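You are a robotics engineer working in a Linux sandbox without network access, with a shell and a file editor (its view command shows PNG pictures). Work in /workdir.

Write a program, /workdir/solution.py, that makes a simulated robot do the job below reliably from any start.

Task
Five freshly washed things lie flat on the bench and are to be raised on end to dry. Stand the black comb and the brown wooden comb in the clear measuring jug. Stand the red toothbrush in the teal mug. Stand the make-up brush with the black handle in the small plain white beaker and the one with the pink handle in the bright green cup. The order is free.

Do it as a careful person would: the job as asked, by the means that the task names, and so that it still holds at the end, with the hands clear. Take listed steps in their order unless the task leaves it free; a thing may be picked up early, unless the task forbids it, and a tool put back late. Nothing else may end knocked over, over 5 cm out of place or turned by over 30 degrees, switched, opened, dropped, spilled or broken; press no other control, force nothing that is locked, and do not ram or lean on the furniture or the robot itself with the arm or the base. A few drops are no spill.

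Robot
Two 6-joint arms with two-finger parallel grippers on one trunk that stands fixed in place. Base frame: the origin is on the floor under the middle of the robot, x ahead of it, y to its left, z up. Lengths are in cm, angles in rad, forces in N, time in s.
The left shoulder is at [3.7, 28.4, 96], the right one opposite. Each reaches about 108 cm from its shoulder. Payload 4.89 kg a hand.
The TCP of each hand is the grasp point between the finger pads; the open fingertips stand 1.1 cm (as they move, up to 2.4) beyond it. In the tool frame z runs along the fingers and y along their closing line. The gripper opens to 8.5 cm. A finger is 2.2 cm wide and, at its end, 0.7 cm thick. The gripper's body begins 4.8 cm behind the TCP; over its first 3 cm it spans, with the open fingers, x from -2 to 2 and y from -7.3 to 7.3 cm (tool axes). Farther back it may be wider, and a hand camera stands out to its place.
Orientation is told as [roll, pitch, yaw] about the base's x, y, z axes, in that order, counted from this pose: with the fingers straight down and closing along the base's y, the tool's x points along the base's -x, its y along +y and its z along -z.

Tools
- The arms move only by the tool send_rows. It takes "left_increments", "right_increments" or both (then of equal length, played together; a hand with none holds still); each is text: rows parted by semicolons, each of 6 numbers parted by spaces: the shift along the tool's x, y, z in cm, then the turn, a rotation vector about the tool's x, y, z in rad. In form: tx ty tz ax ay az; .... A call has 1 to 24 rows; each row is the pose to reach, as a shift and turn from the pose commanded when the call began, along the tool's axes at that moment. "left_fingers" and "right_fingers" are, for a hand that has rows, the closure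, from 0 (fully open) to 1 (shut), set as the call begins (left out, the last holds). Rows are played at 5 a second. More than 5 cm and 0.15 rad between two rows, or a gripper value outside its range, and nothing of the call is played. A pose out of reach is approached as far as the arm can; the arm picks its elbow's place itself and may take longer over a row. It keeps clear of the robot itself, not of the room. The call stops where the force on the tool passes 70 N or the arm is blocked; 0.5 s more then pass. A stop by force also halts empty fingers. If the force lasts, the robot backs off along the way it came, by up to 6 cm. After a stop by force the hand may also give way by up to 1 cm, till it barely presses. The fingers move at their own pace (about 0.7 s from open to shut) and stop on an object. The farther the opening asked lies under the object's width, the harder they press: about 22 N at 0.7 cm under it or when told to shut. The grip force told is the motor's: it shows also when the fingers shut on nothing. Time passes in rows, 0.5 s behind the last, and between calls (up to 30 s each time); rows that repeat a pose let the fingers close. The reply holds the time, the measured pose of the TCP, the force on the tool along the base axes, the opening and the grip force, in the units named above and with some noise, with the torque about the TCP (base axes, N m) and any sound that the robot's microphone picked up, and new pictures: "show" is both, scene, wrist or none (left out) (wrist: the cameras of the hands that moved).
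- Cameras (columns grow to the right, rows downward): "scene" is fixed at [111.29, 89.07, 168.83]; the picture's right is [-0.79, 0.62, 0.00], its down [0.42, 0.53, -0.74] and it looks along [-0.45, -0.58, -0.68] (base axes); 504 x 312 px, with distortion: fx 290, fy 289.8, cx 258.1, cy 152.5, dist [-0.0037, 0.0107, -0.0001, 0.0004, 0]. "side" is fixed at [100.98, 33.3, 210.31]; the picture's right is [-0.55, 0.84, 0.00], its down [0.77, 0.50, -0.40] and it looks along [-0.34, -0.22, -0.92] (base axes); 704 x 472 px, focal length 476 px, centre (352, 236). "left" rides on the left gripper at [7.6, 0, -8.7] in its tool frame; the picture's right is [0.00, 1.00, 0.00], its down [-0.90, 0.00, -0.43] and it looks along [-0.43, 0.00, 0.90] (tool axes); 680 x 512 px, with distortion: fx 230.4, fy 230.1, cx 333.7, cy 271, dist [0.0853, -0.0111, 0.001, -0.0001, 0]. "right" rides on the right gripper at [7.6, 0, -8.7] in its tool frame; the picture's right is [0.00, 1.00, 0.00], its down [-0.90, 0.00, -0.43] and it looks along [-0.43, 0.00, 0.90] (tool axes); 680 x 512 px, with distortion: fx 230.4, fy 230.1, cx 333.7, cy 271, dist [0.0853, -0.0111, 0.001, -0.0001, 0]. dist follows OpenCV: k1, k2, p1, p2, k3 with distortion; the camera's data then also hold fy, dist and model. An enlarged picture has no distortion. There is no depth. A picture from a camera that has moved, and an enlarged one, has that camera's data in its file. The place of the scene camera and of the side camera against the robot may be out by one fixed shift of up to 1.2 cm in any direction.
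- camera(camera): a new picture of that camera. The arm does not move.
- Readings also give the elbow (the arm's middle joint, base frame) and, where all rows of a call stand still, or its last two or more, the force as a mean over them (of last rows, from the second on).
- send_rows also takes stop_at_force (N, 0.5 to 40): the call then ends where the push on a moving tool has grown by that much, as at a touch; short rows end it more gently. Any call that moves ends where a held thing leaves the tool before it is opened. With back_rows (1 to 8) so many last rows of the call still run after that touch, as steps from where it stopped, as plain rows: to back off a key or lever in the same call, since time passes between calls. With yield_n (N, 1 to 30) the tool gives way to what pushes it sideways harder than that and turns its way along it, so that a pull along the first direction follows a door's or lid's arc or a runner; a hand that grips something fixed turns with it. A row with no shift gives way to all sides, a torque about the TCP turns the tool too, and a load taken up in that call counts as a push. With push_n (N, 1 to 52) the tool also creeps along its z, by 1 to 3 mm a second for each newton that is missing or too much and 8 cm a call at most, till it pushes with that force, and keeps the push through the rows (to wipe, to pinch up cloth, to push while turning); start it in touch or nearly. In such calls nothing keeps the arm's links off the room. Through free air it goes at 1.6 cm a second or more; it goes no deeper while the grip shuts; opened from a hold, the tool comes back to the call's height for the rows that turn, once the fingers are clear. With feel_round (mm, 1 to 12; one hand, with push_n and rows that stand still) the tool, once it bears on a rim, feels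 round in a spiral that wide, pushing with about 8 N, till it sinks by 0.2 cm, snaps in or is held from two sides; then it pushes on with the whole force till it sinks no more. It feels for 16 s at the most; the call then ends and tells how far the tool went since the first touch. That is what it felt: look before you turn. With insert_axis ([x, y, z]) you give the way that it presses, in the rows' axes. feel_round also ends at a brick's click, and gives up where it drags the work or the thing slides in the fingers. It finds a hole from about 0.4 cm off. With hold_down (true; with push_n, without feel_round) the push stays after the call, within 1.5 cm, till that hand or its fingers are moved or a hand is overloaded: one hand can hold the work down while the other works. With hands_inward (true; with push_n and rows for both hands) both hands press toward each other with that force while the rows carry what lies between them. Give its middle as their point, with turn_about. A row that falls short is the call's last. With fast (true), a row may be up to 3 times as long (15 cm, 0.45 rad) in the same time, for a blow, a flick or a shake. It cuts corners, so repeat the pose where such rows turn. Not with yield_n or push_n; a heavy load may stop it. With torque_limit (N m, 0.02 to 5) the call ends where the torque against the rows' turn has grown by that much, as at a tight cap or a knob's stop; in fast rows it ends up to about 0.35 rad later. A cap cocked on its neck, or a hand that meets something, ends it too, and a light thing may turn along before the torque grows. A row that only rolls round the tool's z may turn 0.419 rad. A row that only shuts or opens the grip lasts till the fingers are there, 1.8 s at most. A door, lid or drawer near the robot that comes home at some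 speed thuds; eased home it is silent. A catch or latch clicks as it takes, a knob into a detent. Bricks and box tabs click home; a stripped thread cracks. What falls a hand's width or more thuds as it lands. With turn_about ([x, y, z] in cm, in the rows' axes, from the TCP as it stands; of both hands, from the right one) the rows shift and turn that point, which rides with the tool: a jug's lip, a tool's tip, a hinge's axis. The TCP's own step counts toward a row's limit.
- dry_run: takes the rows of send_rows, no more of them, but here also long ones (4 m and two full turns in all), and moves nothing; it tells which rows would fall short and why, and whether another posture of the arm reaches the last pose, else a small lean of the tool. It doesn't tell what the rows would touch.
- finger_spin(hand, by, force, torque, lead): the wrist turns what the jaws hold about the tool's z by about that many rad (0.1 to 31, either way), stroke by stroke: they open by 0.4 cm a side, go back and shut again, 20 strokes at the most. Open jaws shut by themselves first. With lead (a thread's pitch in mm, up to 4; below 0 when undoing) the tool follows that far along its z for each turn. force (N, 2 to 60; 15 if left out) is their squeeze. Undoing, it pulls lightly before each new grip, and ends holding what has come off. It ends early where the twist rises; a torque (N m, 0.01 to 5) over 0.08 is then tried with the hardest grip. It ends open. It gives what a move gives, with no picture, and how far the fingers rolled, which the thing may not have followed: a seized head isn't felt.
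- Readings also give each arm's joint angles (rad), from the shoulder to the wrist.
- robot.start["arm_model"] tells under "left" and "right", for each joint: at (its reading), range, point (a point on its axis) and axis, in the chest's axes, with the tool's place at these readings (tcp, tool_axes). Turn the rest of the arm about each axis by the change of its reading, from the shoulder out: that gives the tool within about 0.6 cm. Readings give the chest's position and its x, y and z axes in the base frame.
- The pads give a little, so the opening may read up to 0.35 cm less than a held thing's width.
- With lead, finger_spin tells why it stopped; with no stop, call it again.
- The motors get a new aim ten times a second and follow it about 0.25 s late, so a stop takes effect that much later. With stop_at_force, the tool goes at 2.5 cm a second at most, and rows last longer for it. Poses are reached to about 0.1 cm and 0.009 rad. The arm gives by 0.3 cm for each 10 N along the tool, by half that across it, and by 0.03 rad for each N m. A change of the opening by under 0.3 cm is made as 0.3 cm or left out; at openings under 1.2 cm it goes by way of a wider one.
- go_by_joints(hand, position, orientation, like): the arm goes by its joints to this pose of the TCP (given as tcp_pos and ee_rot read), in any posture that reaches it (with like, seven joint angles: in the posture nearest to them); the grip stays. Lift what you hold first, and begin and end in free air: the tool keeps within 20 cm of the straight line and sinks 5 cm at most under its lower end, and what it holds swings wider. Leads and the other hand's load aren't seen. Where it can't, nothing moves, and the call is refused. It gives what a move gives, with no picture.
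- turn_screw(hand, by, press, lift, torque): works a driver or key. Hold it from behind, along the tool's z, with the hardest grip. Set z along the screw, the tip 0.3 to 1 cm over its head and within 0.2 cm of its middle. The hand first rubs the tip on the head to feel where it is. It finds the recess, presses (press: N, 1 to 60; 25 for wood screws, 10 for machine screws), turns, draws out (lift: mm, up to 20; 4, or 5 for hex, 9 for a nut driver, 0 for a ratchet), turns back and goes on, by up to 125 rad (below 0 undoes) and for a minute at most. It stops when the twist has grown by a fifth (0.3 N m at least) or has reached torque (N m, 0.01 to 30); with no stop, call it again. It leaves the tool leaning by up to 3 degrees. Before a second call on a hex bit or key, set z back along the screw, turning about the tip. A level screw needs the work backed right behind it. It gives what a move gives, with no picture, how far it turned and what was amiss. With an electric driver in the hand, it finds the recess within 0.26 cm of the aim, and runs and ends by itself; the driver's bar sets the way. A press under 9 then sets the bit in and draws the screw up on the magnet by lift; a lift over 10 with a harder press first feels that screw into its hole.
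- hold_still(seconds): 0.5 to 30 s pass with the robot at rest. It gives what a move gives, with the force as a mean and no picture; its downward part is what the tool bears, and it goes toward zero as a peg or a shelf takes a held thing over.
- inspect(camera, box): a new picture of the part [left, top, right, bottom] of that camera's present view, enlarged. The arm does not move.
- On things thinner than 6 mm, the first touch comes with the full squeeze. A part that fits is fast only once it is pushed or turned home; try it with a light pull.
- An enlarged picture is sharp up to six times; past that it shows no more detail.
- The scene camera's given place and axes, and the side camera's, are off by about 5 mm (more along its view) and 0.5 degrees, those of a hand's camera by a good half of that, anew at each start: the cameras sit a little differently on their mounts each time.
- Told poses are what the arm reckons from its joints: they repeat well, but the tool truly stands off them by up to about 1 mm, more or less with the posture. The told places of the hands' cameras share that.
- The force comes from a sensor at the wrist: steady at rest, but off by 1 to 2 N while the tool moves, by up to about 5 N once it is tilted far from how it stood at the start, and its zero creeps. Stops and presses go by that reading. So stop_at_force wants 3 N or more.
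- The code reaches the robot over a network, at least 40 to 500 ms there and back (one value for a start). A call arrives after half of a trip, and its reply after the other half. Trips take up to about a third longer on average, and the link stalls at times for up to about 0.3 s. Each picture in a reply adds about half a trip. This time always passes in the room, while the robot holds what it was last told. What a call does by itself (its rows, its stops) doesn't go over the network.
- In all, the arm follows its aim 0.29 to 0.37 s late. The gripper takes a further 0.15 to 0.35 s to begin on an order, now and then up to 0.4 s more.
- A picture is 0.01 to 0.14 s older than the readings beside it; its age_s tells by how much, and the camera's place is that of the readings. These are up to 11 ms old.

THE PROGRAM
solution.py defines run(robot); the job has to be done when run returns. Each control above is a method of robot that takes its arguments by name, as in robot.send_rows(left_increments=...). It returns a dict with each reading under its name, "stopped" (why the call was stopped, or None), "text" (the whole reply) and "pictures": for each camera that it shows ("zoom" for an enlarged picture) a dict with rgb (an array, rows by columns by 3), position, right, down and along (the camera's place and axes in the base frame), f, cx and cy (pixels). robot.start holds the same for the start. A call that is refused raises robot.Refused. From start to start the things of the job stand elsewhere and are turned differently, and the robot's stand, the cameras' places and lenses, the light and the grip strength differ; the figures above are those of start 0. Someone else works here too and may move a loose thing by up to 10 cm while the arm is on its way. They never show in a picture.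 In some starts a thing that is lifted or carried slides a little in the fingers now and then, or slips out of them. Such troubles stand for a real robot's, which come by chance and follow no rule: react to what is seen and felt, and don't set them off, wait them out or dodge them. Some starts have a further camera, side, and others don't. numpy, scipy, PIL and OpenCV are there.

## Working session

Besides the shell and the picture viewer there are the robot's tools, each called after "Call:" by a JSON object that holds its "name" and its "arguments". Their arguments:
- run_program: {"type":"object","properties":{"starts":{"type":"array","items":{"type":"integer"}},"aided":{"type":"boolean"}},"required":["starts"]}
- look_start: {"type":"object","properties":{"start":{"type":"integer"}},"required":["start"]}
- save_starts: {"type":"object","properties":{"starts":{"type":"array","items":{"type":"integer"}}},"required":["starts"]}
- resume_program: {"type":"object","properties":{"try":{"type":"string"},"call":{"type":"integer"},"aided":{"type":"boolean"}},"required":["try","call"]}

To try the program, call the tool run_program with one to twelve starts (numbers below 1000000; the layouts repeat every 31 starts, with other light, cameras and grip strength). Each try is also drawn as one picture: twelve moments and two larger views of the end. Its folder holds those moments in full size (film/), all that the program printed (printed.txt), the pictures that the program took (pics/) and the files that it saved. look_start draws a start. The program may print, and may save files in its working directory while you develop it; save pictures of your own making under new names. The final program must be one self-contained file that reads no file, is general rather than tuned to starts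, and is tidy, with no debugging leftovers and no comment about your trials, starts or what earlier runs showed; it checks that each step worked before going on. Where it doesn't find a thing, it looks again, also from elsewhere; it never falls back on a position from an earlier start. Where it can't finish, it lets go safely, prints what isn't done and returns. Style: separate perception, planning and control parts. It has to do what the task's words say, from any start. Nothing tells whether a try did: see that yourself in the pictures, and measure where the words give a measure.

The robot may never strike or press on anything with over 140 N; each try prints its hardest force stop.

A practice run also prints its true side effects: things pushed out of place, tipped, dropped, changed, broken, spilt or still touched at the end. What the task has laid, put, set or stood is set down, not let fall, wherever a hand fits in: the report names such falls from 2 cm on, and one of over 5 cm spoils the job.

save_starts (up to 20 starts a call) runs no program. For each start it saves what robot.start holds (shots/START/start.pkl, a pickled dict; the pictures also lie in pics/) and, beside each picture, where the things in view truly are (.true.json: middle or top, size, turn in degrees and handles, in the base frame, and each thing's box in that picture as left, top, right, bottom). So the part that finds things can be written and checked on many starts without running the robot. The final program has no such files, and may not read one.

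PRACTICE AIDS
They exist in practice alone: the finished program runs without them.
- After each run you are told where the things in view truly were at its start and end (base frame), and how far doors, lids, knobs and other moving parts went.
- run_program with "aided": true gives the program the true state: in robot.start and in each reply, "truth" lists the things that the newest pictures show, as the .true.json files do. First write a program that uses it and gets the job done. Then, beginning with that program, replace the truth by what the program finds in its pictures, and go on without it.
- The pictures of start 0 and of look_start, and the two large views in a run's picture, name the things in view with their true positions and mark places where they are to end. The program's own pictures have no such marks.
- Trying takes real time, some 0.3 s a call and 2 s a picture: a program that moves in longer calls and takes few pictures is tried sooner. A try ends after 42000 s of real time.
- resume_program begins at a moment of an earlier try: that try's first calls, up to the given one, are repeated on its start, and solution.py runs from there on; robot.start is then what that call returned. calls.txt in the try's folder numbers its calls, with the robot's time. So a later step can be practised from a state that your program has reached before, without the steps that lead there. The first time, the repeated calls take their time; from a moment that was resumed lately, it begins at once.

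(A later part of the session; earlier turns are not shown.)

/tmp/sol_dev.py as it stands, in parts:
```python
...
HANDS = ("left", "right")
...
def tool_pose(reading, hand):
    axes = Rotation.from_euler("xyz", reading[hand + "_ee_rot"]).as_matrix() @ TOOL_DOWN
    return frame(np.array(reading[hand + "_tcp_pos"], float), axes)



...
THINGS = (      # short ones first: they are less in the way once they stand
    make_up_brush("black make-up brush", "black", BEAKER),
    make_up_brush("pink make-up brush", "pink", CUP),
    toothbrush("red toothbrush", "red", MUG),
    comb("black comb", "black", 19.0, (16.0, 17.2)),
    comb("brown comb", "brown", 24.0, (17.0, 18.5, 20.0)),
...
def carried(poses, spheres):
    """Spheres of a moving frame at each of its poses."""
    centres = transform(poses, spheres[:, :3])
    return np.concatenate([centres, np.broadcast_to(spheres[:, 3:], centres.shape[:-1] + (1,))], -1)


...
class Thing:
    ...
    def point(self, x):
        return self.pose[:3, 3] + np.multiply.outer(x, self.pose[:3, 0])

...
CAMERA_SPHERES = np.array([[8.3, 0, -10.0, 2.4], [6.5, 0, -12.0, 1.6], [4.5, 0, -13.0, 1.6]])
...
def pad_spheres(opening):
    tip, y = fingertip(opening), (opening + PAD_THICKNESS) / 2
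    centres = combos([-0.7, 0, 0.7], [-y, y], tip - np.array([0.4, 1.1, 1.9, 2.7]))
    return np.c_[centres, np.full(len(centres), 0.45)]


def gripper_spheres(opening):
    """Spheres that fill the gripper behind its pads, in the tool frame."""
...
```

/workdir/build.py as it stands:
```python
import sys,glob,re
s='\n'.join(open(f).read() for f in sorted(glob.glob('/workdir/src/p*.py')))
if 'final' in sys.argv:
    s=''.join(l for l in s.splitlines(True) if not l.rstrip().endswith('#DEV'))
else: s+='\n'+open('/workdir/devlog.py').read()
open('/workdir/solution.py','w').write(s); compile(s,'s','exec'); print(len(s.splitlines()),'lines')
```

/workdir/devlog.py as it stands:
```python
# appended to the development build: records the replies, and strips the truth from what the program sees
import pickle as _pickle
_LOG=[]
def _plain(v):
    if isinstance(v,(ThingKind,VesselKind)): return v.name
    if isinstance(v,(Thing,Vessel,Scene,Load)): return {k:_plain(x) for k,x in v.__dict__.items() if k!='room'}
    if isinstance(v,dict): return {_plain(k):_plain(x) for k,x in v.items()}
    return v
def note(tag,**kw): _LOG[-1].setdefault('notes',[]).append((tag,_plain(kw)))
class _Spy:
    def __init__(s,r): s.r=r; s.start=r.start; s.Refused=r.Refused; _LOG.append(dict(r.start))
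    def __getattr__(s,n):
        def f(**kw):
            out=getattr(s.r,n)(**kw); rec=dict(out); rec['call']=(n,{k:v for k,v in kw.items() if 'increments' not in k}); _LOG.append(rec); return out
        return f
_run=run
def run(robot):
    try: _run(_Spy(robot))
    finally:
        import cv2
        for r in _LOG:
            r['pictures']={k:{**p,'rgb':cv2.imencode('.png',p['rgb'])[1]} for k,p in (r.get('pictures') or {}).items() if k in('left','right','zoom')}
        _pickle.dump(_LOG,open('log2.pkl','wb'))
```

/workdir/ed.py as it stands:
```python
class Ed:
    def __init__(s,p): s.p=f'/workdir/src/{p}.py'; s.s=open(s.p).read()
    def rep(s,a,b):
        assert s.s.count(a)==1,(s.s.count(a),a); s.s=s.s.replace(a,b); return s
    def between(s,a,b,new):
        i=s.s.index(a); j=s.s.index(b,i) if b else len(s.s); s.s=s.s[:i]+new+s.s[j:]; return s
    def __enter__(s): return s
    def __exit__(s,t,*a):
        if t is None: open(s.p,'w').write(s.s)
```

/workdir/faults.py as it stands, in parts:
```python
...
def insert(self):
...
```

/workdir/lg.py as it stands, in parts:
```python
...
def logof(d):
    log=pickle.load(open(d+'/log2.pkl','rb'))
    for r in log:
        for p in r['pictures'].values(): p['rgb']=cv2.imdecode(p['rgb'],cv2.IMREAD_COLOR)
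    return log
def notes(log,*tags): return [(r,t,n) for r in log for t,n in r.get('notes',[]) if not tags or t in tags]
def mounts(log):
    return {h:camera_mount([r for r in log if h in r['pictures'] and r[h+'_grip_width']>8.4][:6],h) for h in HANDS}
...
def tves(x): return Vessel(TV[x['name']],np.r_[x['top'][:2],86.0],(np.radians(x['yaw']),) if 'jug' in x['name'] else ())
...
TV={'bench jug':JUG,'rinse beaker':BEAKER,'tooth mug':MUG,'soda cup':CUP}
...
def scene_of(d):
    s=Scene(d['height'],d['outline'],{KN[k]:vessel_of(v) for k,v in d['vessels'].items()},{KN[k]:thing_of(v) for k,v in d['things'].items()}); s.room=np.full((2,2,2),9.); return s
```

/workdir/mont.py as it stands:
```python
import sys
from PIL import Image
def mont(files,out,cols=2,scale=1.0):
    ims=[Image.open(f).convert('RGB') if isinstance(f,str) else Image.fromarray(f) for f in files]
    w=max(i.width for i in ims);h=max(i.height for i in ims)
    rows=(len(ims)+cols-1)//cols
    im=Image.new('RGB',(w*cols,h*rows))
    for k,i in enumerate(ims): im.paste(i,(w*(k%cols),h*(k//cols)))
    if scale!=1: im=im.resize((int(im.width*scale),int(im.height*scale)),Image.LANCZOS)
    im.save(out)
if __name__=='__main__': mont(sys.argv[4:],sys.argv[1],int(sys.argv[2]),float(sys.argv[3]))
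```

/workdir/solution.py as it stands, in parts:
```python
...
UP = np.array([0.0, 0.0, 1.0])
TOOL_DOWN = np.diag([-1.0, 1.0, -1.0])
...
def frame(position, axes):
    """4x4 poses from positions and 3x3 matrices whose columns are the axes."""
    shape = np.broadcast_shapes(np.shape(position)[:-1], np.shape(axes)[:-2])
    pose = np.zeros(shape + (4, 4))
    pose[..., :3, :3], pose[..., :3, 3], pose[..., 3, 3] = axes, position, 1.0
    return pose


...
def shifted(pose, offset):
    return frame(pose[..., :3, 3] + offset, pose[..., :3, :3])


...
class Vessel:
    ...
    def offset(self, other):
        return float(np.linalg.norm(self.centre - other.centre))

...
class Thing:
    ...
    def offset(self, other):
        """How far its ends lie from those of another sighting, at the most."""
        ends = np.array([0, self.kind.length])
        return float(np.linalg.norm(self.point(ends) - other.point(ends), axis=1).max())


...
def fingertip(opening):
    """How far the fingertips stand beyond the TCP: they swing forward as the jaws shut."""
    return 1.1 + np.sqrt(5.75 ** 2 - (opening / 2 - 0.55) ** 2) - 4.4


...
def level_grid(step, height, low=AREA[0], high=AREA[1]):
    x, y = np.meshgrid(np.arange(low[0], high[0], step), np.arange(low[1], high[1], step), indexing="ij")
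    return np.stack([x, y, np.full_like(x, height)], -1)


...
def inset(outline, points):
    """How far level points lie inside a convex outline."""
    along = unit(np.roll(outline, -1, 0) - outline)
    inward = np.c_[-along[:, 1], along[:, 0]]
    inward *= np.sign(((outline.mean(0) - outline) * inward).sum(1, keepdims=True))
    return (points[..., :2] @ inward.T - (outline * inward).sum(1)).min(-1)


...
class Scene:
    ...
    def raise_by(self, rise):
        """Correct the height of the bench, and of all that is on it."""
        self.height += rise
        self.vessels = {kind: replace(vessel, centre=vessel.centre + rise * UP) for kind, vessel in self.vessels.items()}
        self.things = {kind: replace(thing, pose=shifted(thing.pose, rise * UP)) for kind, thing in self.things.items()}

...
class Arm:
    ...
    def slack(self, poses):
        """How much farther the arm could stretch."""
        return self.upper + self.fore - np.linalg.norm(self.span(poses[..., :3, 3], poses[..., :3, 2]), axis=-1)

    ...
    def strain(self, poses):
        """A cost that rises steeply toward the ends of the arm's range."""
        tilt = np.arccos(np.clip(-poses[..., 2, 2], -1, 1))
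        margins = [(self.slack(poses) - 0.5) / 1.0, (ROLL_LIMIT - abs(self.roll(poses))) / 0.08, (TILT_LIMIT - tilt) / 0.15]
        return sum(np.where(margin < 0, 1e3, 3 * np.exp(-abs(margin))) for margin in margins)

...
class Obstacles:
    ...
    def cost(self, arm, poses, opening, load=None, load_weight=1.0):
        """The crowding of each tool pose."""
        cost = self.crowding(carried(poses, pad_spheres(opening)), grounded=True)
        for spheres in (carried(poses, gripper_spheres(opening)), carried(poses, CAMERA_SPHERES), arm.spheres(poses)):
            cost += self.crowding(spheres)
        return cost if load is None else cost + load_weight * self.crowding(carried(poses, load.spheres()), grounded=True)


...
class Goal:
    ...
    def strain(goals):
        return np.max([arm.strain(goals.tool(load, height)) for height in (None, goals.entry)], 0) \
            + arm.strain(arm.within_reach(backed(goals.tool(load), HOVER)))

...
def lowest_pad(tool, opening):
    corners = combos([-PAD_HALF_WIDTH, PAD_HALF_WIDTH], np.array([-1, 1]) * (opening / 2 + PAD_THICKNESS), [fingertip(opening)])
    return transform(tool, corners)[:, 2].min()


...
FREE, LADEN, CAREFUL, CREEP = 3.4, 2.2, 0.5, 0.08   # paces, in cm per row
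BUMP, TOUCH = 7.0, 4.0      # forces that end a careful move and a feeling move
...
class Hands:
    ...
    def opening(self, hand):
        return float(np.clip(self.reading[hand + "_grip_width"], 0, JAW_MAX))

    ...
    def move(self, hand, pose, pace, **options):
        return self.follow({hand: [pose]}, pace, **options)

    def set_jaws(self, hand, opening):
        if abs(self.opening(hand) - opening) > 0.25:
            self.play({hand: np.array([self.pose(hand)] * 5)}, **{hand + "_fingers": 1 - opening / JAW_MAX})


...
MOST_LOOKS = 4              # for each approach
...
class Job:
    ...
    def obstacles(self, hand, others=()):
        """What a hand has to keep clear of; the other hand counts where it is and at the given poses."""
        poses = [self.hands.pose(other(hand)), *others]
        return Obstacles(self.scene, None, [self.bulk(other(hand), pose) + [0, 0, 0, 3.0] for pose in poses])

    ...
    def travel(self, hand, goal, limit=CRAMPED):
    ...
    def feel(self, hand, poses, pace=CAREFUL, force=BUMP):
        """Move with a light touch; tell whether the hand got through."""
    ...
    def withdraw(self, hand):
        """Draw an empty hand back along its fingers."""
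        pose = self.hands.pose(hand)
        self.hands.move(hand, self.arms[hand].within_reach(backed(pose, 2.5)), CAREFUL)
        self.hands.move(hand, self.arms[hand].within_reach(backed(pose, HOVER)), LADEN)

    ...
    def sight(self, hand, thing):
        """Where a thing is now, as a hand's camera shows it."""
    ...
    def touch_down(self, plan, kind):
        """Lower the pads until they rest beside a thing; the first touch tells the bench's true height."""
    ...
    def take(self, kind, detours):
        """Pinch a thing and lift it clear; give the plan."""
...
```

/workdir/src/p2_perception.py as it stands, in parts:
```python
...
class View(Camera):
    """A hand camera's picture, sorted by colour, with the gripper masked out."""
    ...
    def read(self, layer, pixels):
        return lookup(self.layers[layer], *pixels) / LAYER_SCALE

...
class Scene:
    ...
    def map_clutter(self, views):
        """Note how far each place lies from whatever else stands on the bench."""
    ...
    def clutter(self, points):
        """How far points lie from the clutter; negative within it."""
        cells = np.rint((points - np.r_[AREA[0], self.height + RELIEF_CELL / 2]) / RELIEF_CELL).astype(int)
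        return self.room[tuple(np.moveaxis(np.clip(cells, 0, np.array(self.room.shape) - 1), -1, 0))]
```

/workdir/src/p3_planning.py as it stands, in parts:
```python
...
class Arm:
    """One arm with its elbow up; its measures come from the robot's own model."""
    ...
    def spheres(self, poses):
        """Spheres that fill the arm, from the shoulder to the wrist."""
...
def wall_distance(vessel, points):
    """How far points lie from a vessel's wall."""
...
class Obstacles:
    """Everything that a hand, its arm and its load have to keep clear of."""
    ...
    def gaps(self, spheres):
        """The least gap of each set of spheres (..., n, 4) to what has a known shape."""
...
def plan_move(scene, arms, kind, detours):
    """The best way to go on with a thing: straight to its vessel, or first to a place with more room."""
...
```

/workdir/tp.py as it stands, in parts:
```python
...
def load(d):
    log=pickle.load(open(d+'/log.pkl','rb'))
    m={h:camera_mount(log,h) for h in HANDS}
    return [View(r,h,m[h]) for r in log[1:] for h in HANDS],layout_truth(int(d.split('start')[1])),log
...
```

```bash
cd /workdir && cat t10.py; cat > t47.py <<'EOF'
exec(open('/workdir/lg.py').read())
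log=logof('runs/017_start97'); m=mounts(log); arms={h:Arm(log[0],h) for h in HANDS}
vs=[View(log[j],h,m[h]) for j in (2,4,6,8,10) for h in HANDS]
s=scene_of(log[15]['notes'][0][1]['scene']); s.map_clutter(vs)
T=tool_pose(log[20],'right'); tv=[tves(x) for r in log[:12] for x in r['truth'] if 'top' in x and x['name'] in TV]
for nm,sp in (('pad',pad_spheres(3.28)),('grip',gripper_spheres(3.28)),('cam',CAMERA_SPHERES)):
    sp=carried(T,sp); print(nm,'clutter %.2f'%(s.clutter(sp[:,:3])-sp[:,3]).min(),'true ves',min((wall_distance(v,sp[:,:3])-sp[:,3]).min() for v in tv).round(2),'known',Obstacles(s,THINGS[0]).gaps(sp).round(2))
sp=arms['right'].spheres(T); print('arm',(s.clutter(sp[:,:3])-sp[:,3]).min(),min((wall_distance(v,sp[:,:3])-sp[:,3]).min() for v in tv))
print(s.things[THINGS[0]].point(np.array([0,9.9,14.8])).round(2), T.round(2), [l for l in log[20]['text'].split('\n') if 'torque' in l or 'stopped' in l])
print(plan_move(s,arms,THINGS[0],0))
cv2.imwrite('v.png',cv2.resize(log[18]['pictures']['right']['rgb'],None,fx=1.5,fy=1.5)[...,::-1])
EOF
python3 t47.py; python3 t10.py runs/017_start96 | grep -i roller | head
```

```text
exec(open('/workdir/lg.py').read())
def trace(log,least=1.0):
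    last={}
    for i,r in enumerate(log):
        for x in r.get('truth',[]):
            if 'top' in x: key=x['name'];p=np.array(x['top'])
            elif 'size' in x and x['name'] in('comb','toothbrush'): key=x['name']+str(round(x['size'][0]));p=np.array(x['centre'])
            else: continue
            if key in last and np.linalg.norm(p-last[key][1])>least and p[2]<87.5 and last[key][1][2]<87.5: print('  moved',key,last[key],'->',i,p,x['yaw'])
            last[key]=(i,p)
if __name__=='__main__':
  for d in sys.argv[1:]:
    log=pickle.load(open(d+'/log2.pkl','rb')); print(d); trace(log,0.45)
pad clutter 6.13 true ves 4.39 known 1.04
grip clutter 5.22 true ves 1.02 known 0.89
cam clutter 11.76 true ves 8.26 known 5.0
arm 6.019883346557617 7.0550936411027445
[[ 85.76   1.2   87.  ]
 [ 86.43  -8.68  87.2 ]
 [ 86.76 -13.56  87.3 ]] [[-6.000e-02  1.000e+00 -5.000e-02  8.664e+01]
 [ 7.400e-01  8.000e-02  6.700e-01 -9.730e+00]
 [ 6.700e-01  0.000e+00 -7.400e-01  8.951e+01]
 [ 0.000e+00  0.000e+00  0.000e+00  1.000e+00]] ['left_ft_torque: [0.07, -0.01, 0.01]', 'right_ft_torque: [0.2, -0.13, -0.04]', "stopped in row 7 (right hand): the force on the tool changed by as much as was asked; the commanded pose now lies on the row's line, as far along as the tool got"]
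Plan(hand='right', style=array([9.9       , 0.76794487, 0.        , 0.        ]), for_standing=True, cost=np.float64(10.861794734669946))
```

View /workdir/v.png

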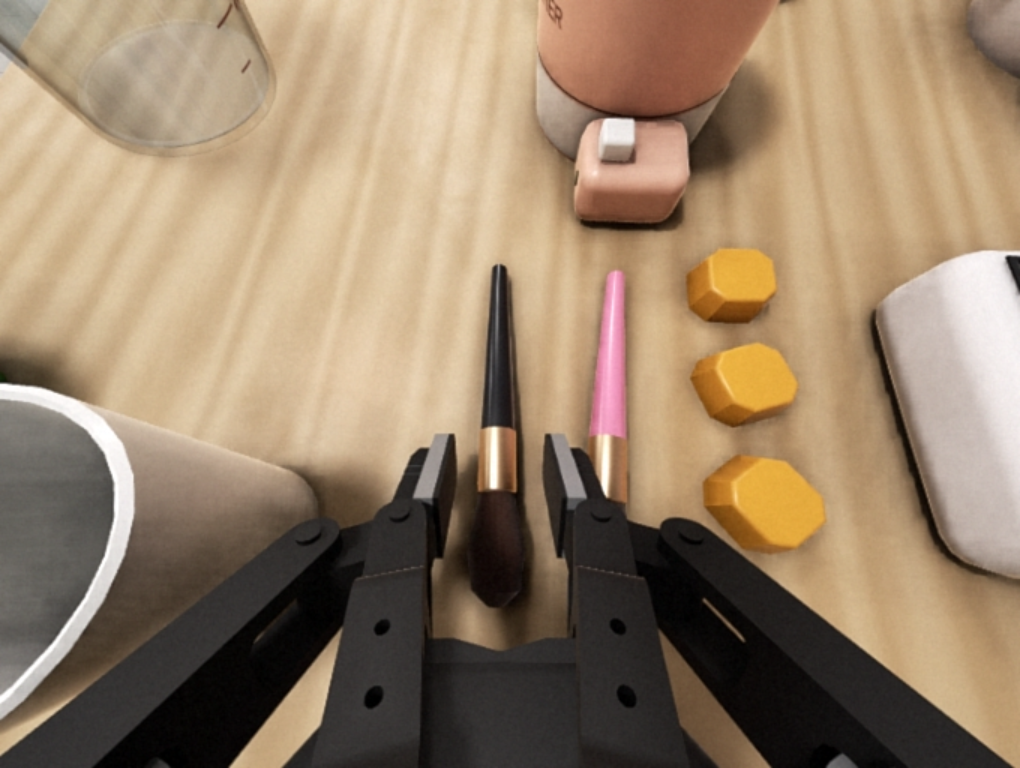

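```bash
cd /workdir && python3 - <<'EOF'
exec(open('/workdir/lg.py').read())
log=pickle.load(open('runs/017_start97/log2.pkl','rb'))
for i,r in enumerate(log[:42]):
    if r['pictures']: print(i,[(x['name'][:8],x.get('centre') or x.get('top'),x['yaw'],x.get('tilt')) for x in r['truth'] if x['name'] in('rinse beaker','make-up brush')])
print(log[20]['text'])
for i in range(17,23): print(i,log[i]['right_ft_force'],log[i]['right_ft_torque'],log[i]['right_tcp_pos'],log[i]['right_ee_rot'])
log=pickle.load(open('runs/017_start96/log2.pkl','rb')); last=None
for i,r in enumerate(log):
    for t,n in r.get('notes',[]):
        if t=='slip': print(i,'slip',n)
    c=sorted((round(x['centre'][0]),round(x['centre'][1]),round(x['centre'][2])) for x in r.get('truth',[]) if x['name']=='heated roller' and 'centre' in x)
    if r['pictures'] and len(c)>=3 and c!=last: print(i,c); last=c
EOF
```

```text
0 [('make-up ', [86.3, -6.0, 87.0], -86.0, 9), ('rinse be', [77.0, -11.6, 86.5], 81.0, None), ('make-up ', [91.2, -6.0, 87.0], -95.0, 9)]
2 [('make-up ', [86.3, -6.0, 87.0], -86.0, 9), ('rinse be', [77.0, -11.6, 86.5], 81.0, None), ('make-up ', [91.2, -6.0, 87.0], -95.0, 9)]
4 [('make-up ', [86.3, -6.0, 87.0], -86.0, 9), ('rinse be', [77.0, -11.6, 86.5], 81.0, None), ('make-up ', [91.2, -6.0, 87.0], -95.0, 9)]
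6 [('make-up ', [86.3, -6.0, 87.0], -86.0, 9), ('rinse be', [77.0, -11.6, 86.5], 81.0, None), ('make-up ', [91.2, -6.0, 87.0], -95.0, 9)]
8 [('make-up ', [86.3, -6.0, 87.0], -86.0, 9), ('rinse be', [77.0, -11.6, 86.5], 81.0, None), ('make-up ', [91.2, -6.0, 87.0], -95.0, 9)]
10 [('make-up ', [86.3, -6.0, 87.0], -86.0, 9), ('rinse be', [77.0, -11.6, 86.5], 81.0, None), ('make-up ', [91.2, -6.0, 87.0], -95.0, 9)]
15 [('make-up ', [86.3, -6.0, 87.0], -86.0, 9), ('rinse be', [77.0, -11.6, 86.5], 81.0, None), ('make-up ', [91.2, -6.0, 87.0], -95.0, 9)]
18 [('make-up ', [86.3, -6.0, 87.0], -86.0, 9), ('rinse be', [77.0, -11.6, 86.5], 81.0, None), ('make-up ', [91.2, -6.0, 87.0], -95.0, 9)]
30 [('make-up ', [86.4, 3.4, 86.6], -25.0, 153), ('rinse be', [77.0, -11.6, 86.5], 81.0, None), ('make-up ', [93.9, -6.0, 86.6], -83.0, 135)]
32 [('make-up ', [86.4, 3.4, 86.6], -25.0, 153), ('rinse be', [77.0, -11.6, 86.5], 81.0, None), ('make-up ', [93.9, -6.0, 86.6], -83.0, 135)]
34 [('make-up ', [86.4, 3.4, 86.6], -25.0, 153), ('rinse be', [77.0, -11.6, 86.5], 81.0, None), ('make-up ', [93.9, -6.0, 86.6], -83.0, 135)]
36 [('make-up ', [86.4, 3.4, 86.6], -25.0, 153), ('rinse be', [77.0, -11.6, 86.5], 81.0, None), ('make-up ', [93.9, -6.0, 86.6], -83.0, 135)]
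38 [('make-up ', [86.4, 3.4, 86.6], -25.0, 153), ('rinse be', [77.0, -11.6, 86.5], 81.0, None), ('make-up ', [93.9, -6.0, 86.6], -83.0, 135)]
41 [('make-up ', [86.4, 3.4, 86.6], -25.0, 153), ('rinse be', [77.0, -11.6, 86.5], 81.0, None), ('make-up ', [93.9, -6.0, 86.6], -83.0, 135)]
time: 61.6
left_tcp_pos: [55.07, 58.04, 122.03]
left_ee_rot: [0.003, -0.007, -0.005]
left_ft_force: [-0.1, -0.5, 0.1]
left_ft_torque: [0.07, -0.01, 0.01]
left_grip_width: 8.53
left_grasp_force: 0.1
left_joint angles: [-0.579, 0.028, 0.0, 1.346, 1.381, 1.569, -0.583]
left_elbow: [7.42, 42.1, 138.5]
right_tcp_pos: [86.64, -9.73, 89.51]
right_ee_rot: [0.004, 0.738, -1.489]
right_ft_force: [-0.6, -2.0, 0.8]
right_ft_torque: [0.2, -0.13, -0.04]
right_grip_width: 3.28
right_grasp_force: 0.1
right_joint angles: [0.031, 0.97, 0.0, 0.915, 1.847, 0.834, 1.506]
right_elbow: [41.0, -40.17, 120.01]
right joints allow a turn about the tool's z of: [1.571, -4.538]
chest position: [-0.0, -0.01, 96.01]
chest axes: [[1.0, 0.0, 0.0], [0.0, 1.0, 0.0], [0.0, 0.0, 1.0]]
stopped in row 7 (right hand): the force on the tool changed by as much as was asked; the commanded pose now lies on the row's line, as far along as the tool got
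17 [-0.2, -2.0, 0.7] [0.19, -0.08, 0.0] [86.72, -9.82, 89.83] [0.003, 0.747, -1.497]
18 [-0.4, -2.0, 0.7] [0.2, -0.11, -0.02] [86.72, -9.84, 89.84] [0.003, 0.747, -1.497]
19 [-0.5, -2.1, 0.9] [0.19, -0.12, -0.03] [86.62, -9.72, 89.65] [0.004, 0.747, -1.489]
20 [-0.6, -2.0, 0.8] [0.2, -0.13, -0.04] [86.64, -9.73, 89.51] [0.004, 0.738, -1.489]
21 [-0.6, -2.0, 0.9] [0.18, -0.13, -0.04] [86.65, -9.76, 89.65] [-0.005, 0.746, -1.494]
22 [-0.5, -2.1, 0.9] [0.19, -0.12, -0.04] [86.65, -9.76, 89.64] [-0.005, 0.746, -1.494]
0 [(85, -35, 89), (85, -24, 89), (86, -30, 89)]
84 slip {'hand': 'right', 'kind': 'red toothbrush'}
100 [(85, -35, 89), (86, -30, 89), (90, -44, 88)]
131 slip {'hand': 'right', 'kind': 'red toothbrush'}
161 slip {'hand': 'left', 'kind': 'black comb'}
187 slip {'hand': 'left', 'kind': 'black comb'}
250 [(85, -35, 89), (85, -24, 89), (86, -30, 89)]
252 [(85, -35, 89), (85, -24, 89), (86, -30, 89), (90, -44, 88)]
259 [(85, -35, 89), (85, -24, 89), (86, -30, 89)]
```

```bash
cd /workdir && cat > /tmp/e.py <<'EOF'
import sys; sys.path.insert(0,'/workdir')
from ed import Ed
with Ed('p3_planning') as e:
    e.rep('''# ---- Where to look from ----''','''# ---- Where to feel and look from ----''')
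    e.rep("feel and look from --------------------------------------------------------------","feel and look from -----------------------------------------------------")
    e.rep('''def plan_looks(''','''def plan_probe(obstacles, arm, opening):
    """A tool pose whose pads rest on a bare and roomy part of the bench."""
    scene = obstacles.scene
    places = level_grid(3.0, scene.height + fingertip(opening)).reshape(-1, 3)
    poses = frame(places[inset(scene.outline, places) > 5], TOOL_DOWN)
    poses = poses[arm.slack(poses) > 3]
    aside = abs(poses[:, 1, 3] - arm.base[1])
    return poses[np.argmin(obstacles.cost(arm, poses, opening) + arm.strain(poses) + 0.002 * aside)]


def plan_looks(''')
with Ed('p5_job') as e:
    e.rep('''        self.felt = False       # whether a hand has felt the bench's height
''','''        self.felt = False       # whether a hand has felt for the bench's height
''')
    e.rep('''    def mind_vessels(self, views):''','''    def feel_bench(self, hand="right", opening=3.0):
        """Correct the height of the bench by a light touch on a bare part of it."""
        hands, scene = self.hands, self.scene
        pose = plan_probe(self.obstacles(hand), self.arms[hand], opening)
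        hands.set_jaws(hand, opening)
        self.travel(hand, shifted(pose, 3 * UP))
        self.feel(hand, [shifted(pose, UP)])
        # A first stop may be a false one, so the touch is made twice.
        if not any([self.feel(hand, [shifted(pose, -1.5 * UP)], CREEP, TOUCH) for _ in range(2)]):
            print('  probe', pose[:2, 3], round(lowest_pad(hands.pose(hand), hands.opening(hand)) + PAD_GIVE, 2))  #DEV
            scene.raise_by(lowest_pad(hands.pose(hand), hands.opening(hand)) + PAD_GIVE - scene.height)
        self.felt = True
        self.withdraw(hand)

    def mind_vessels(self, views):''')
    e.rep('''        for _ in range(MOST_LOOKS):
            thing, plan = scene.things[kind], plan_move(''','''        for attempt in range(MOST_LOOKS):
            thing, plan = scene.things[kind], plan_move(''')
    e.rep('''                if self.feel(hand, [shifted(grasp, UP)]) and self.sight(hand, seen).offset(seen) < 1.2:
                    return plan
''','''                if self.feel(hand, [shifted(grasp, UP)]) and self.sight(hand, seen).offset(seen) < 1.2 \\
                        and self.touch_down(plan, kind, 0.3 + 0.2 * attempt):
                    return plan
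''')
    e.between('''    def touch_down(''','''    def take(''','''    def touch_down(self, plan, kind, allowance):
        """Lower the pads until they rest beside a thing; tell whether they got deep enough round it."""
        hands, scene, hand = self.hands, self.scene, plan.hand
        grasp = plan.grasp(scene.things[kind], scene.height)
        on_bench = lowest_pad(grasp, hands.opening(hand)) < scene.height + 0.4
        hands.move(hand, shifted(grasp, 0.5 * UP), CAREFUL)
        for _ in range(2):
            self.feel(hand, [shifted(grasp, -0.7 * on_bench * UP)], CREEP, TOUCH)
            rise = lowest_pad(hands.pose(hand), hands.opening(hand)) + PAD_GIVE - scene.height  #DEV
            self.log += f" t{rise:+.2f}"  #DEV
            if hands.pose(hand)[2, 3] < grasp[2, 3] + allowance:
                if on_bench:
                    hands.move(hand, shifted(hands.pose(hand), 0.14 * UP), CREEP)
                return True
        scene.bumps.append(hands.pose(hand))
        return False

''')
    e.rep('''        self.touch_down(plan, kind)
''','')
    e.rep('''                    surveyed, fresh = True, True
''','''                    surveyed, fresh = True, True
                if not self.felt:
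                    self.feel_bench()
''')
with Ed('p1_models') as e:
    e.rep('''PAD_THICKNESS = 0.75
''','''PAD_THICKNESS = 0.75
PAD_GIVE = 0.05             # by which the hand gives at a light touch
''')
    e.rep('''


def hand_spheres''','''

def hand_spheres''')
EOF
python3 /tmp/e.py; python3 build.py
python3 - <<'EOF'
exec(open('/workdir/lg.py').read())
for d in sorted(glob.glob('runs/016_start*')):
    log=logof(d)[:20]; m=mounts(log); arms={h:Arm(log[0],h) for h in HANDS}
    vs=[View(log[j],h,m[h]) for j in (2,4,6,8,10) for h in HANDS]
    s=scene_of(notes(log,'look')[0][2]['scene']); s.map_clutter(vs); t=time.time()
    o=Obstacles(s); p=plan_probe(o,arms['right'],3.0); print(d,p[:3,3],o.cost(arms['right'],p[None],3.0),round(time.time()-t,2))
    for k in THINGS:
        pl=plan_move(s,arms,k,0); print('   ',k.name[:7],pl and (pl.hand,pl.for_standing,round(pl.cost,1)),end='')
    print()
EOF
```

```text
1972 lines
runs/016_start62 [ 81.         -47.          88.37097875] [0.6217318] 0.03
    black m ('right', True, np.float64(8.8))    pink ma ('right', True, np.float64(8.4))    red too ('right', True, np.float64(3.1))    black c ('left', True, np.float64(2.6))    brown c ('left', True, np.float64(2.8))
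runs/016_start63 [ 78.         -44.          88.37097875] [0.62264227] 0.02
    black m ('right', True, np.float64(8.7))    pink ma ('right', True, np.float64(10.7))    red too ('right', True, np.float64(3.4))    black c ('left', True, np.float64(2.7))    brown c ('left', True, np.float64(2.3))
runs/016_start85 [ 81.         -38.          88.62097875] [0.62585747] 0.03
    black m ('right', True, np.float64(8.8))    pink ma ('right', True, np.float64(8.7))    red too ('right', True, np.float64(3.2))    black c ('left', True, np.float64(2.9))    brown c ('right', True, np.float64(2.6))
runs/016_start88 [ 69.         -41.          88.37097875] [0.62169169] 0.02
    black m ('right', False, np.float64(5.0))    pink ma ('right', True, np.float64(10.2))    red too ('right', True, np.float64(5.6))    black c ('left', True, np.float64(2.7))    brown c ('left', True, np.float64(2.3))
runs/016_start89 [ 72.         -41.          88.62097875] [0.62314246] 0.03
    black m ('right', True, np.float64(8.7))    pink ma ('right', True, np.float64(8.7))    red too ('right', True, np.float64(3.1))    black c ('left', False, np.float64(1.8))    brown c ('left', True, np.float64(2.4))
runs/016_start90 [ 81.         -41.          88.37097875] [0.62169169] 0.02
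    black m ('right', True, np.float64(8.4))    pink ma ('right', True, np.float64(9.5))    red too ('right', True, np.float64(3.1))    black c ('left', True, np.float64(2.9))    brown c ('left', True, np.float64(2.3))
runs/016_start91 [ 75.         -41.          88.87097875] [0.62716987] 0.03
    black m ('right', True, np.float64(8.4))    pink ma ('right', True, np.float64(8.0))    red too ('right', True, np.float64(3.5))    black c ('left', True, np.float64(9.6))    brown c ('left', True, np.float64(3.1))
runs/016_start92 [ 81.         -35.          88.12097875] [0.62254404] 0.03
    black m ('right', True, np.float64(8.6))    pink ma ('right', True, np.float64(7.8))    red too ('right', True, np.float64(5.6))    black c ('left', True, np.float64(3.1))    brown c ('left', True, np.float64(2.3))
```

```bash
cd /workdir && cat > /tmp/e.py <<'EOF'
import sys; sys.path.insert(0,'/workdir')
from ed import Ed
with Ed('p5_job') as e:
    e.rep('''        self.felt = True
        self.withdraw(hand)
''','''        self.withdraw(hand)
''')
    e.rep('''        hands, scene = self.hands, self.scene
        pose = plan_probe(''','''        hands, scene, self.felt = self.hands, self.scene, True
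        pose = plan_probe(''')
EOF
python3 /tmp/e.py; python3 build.py
```

```text
1971 lines
```

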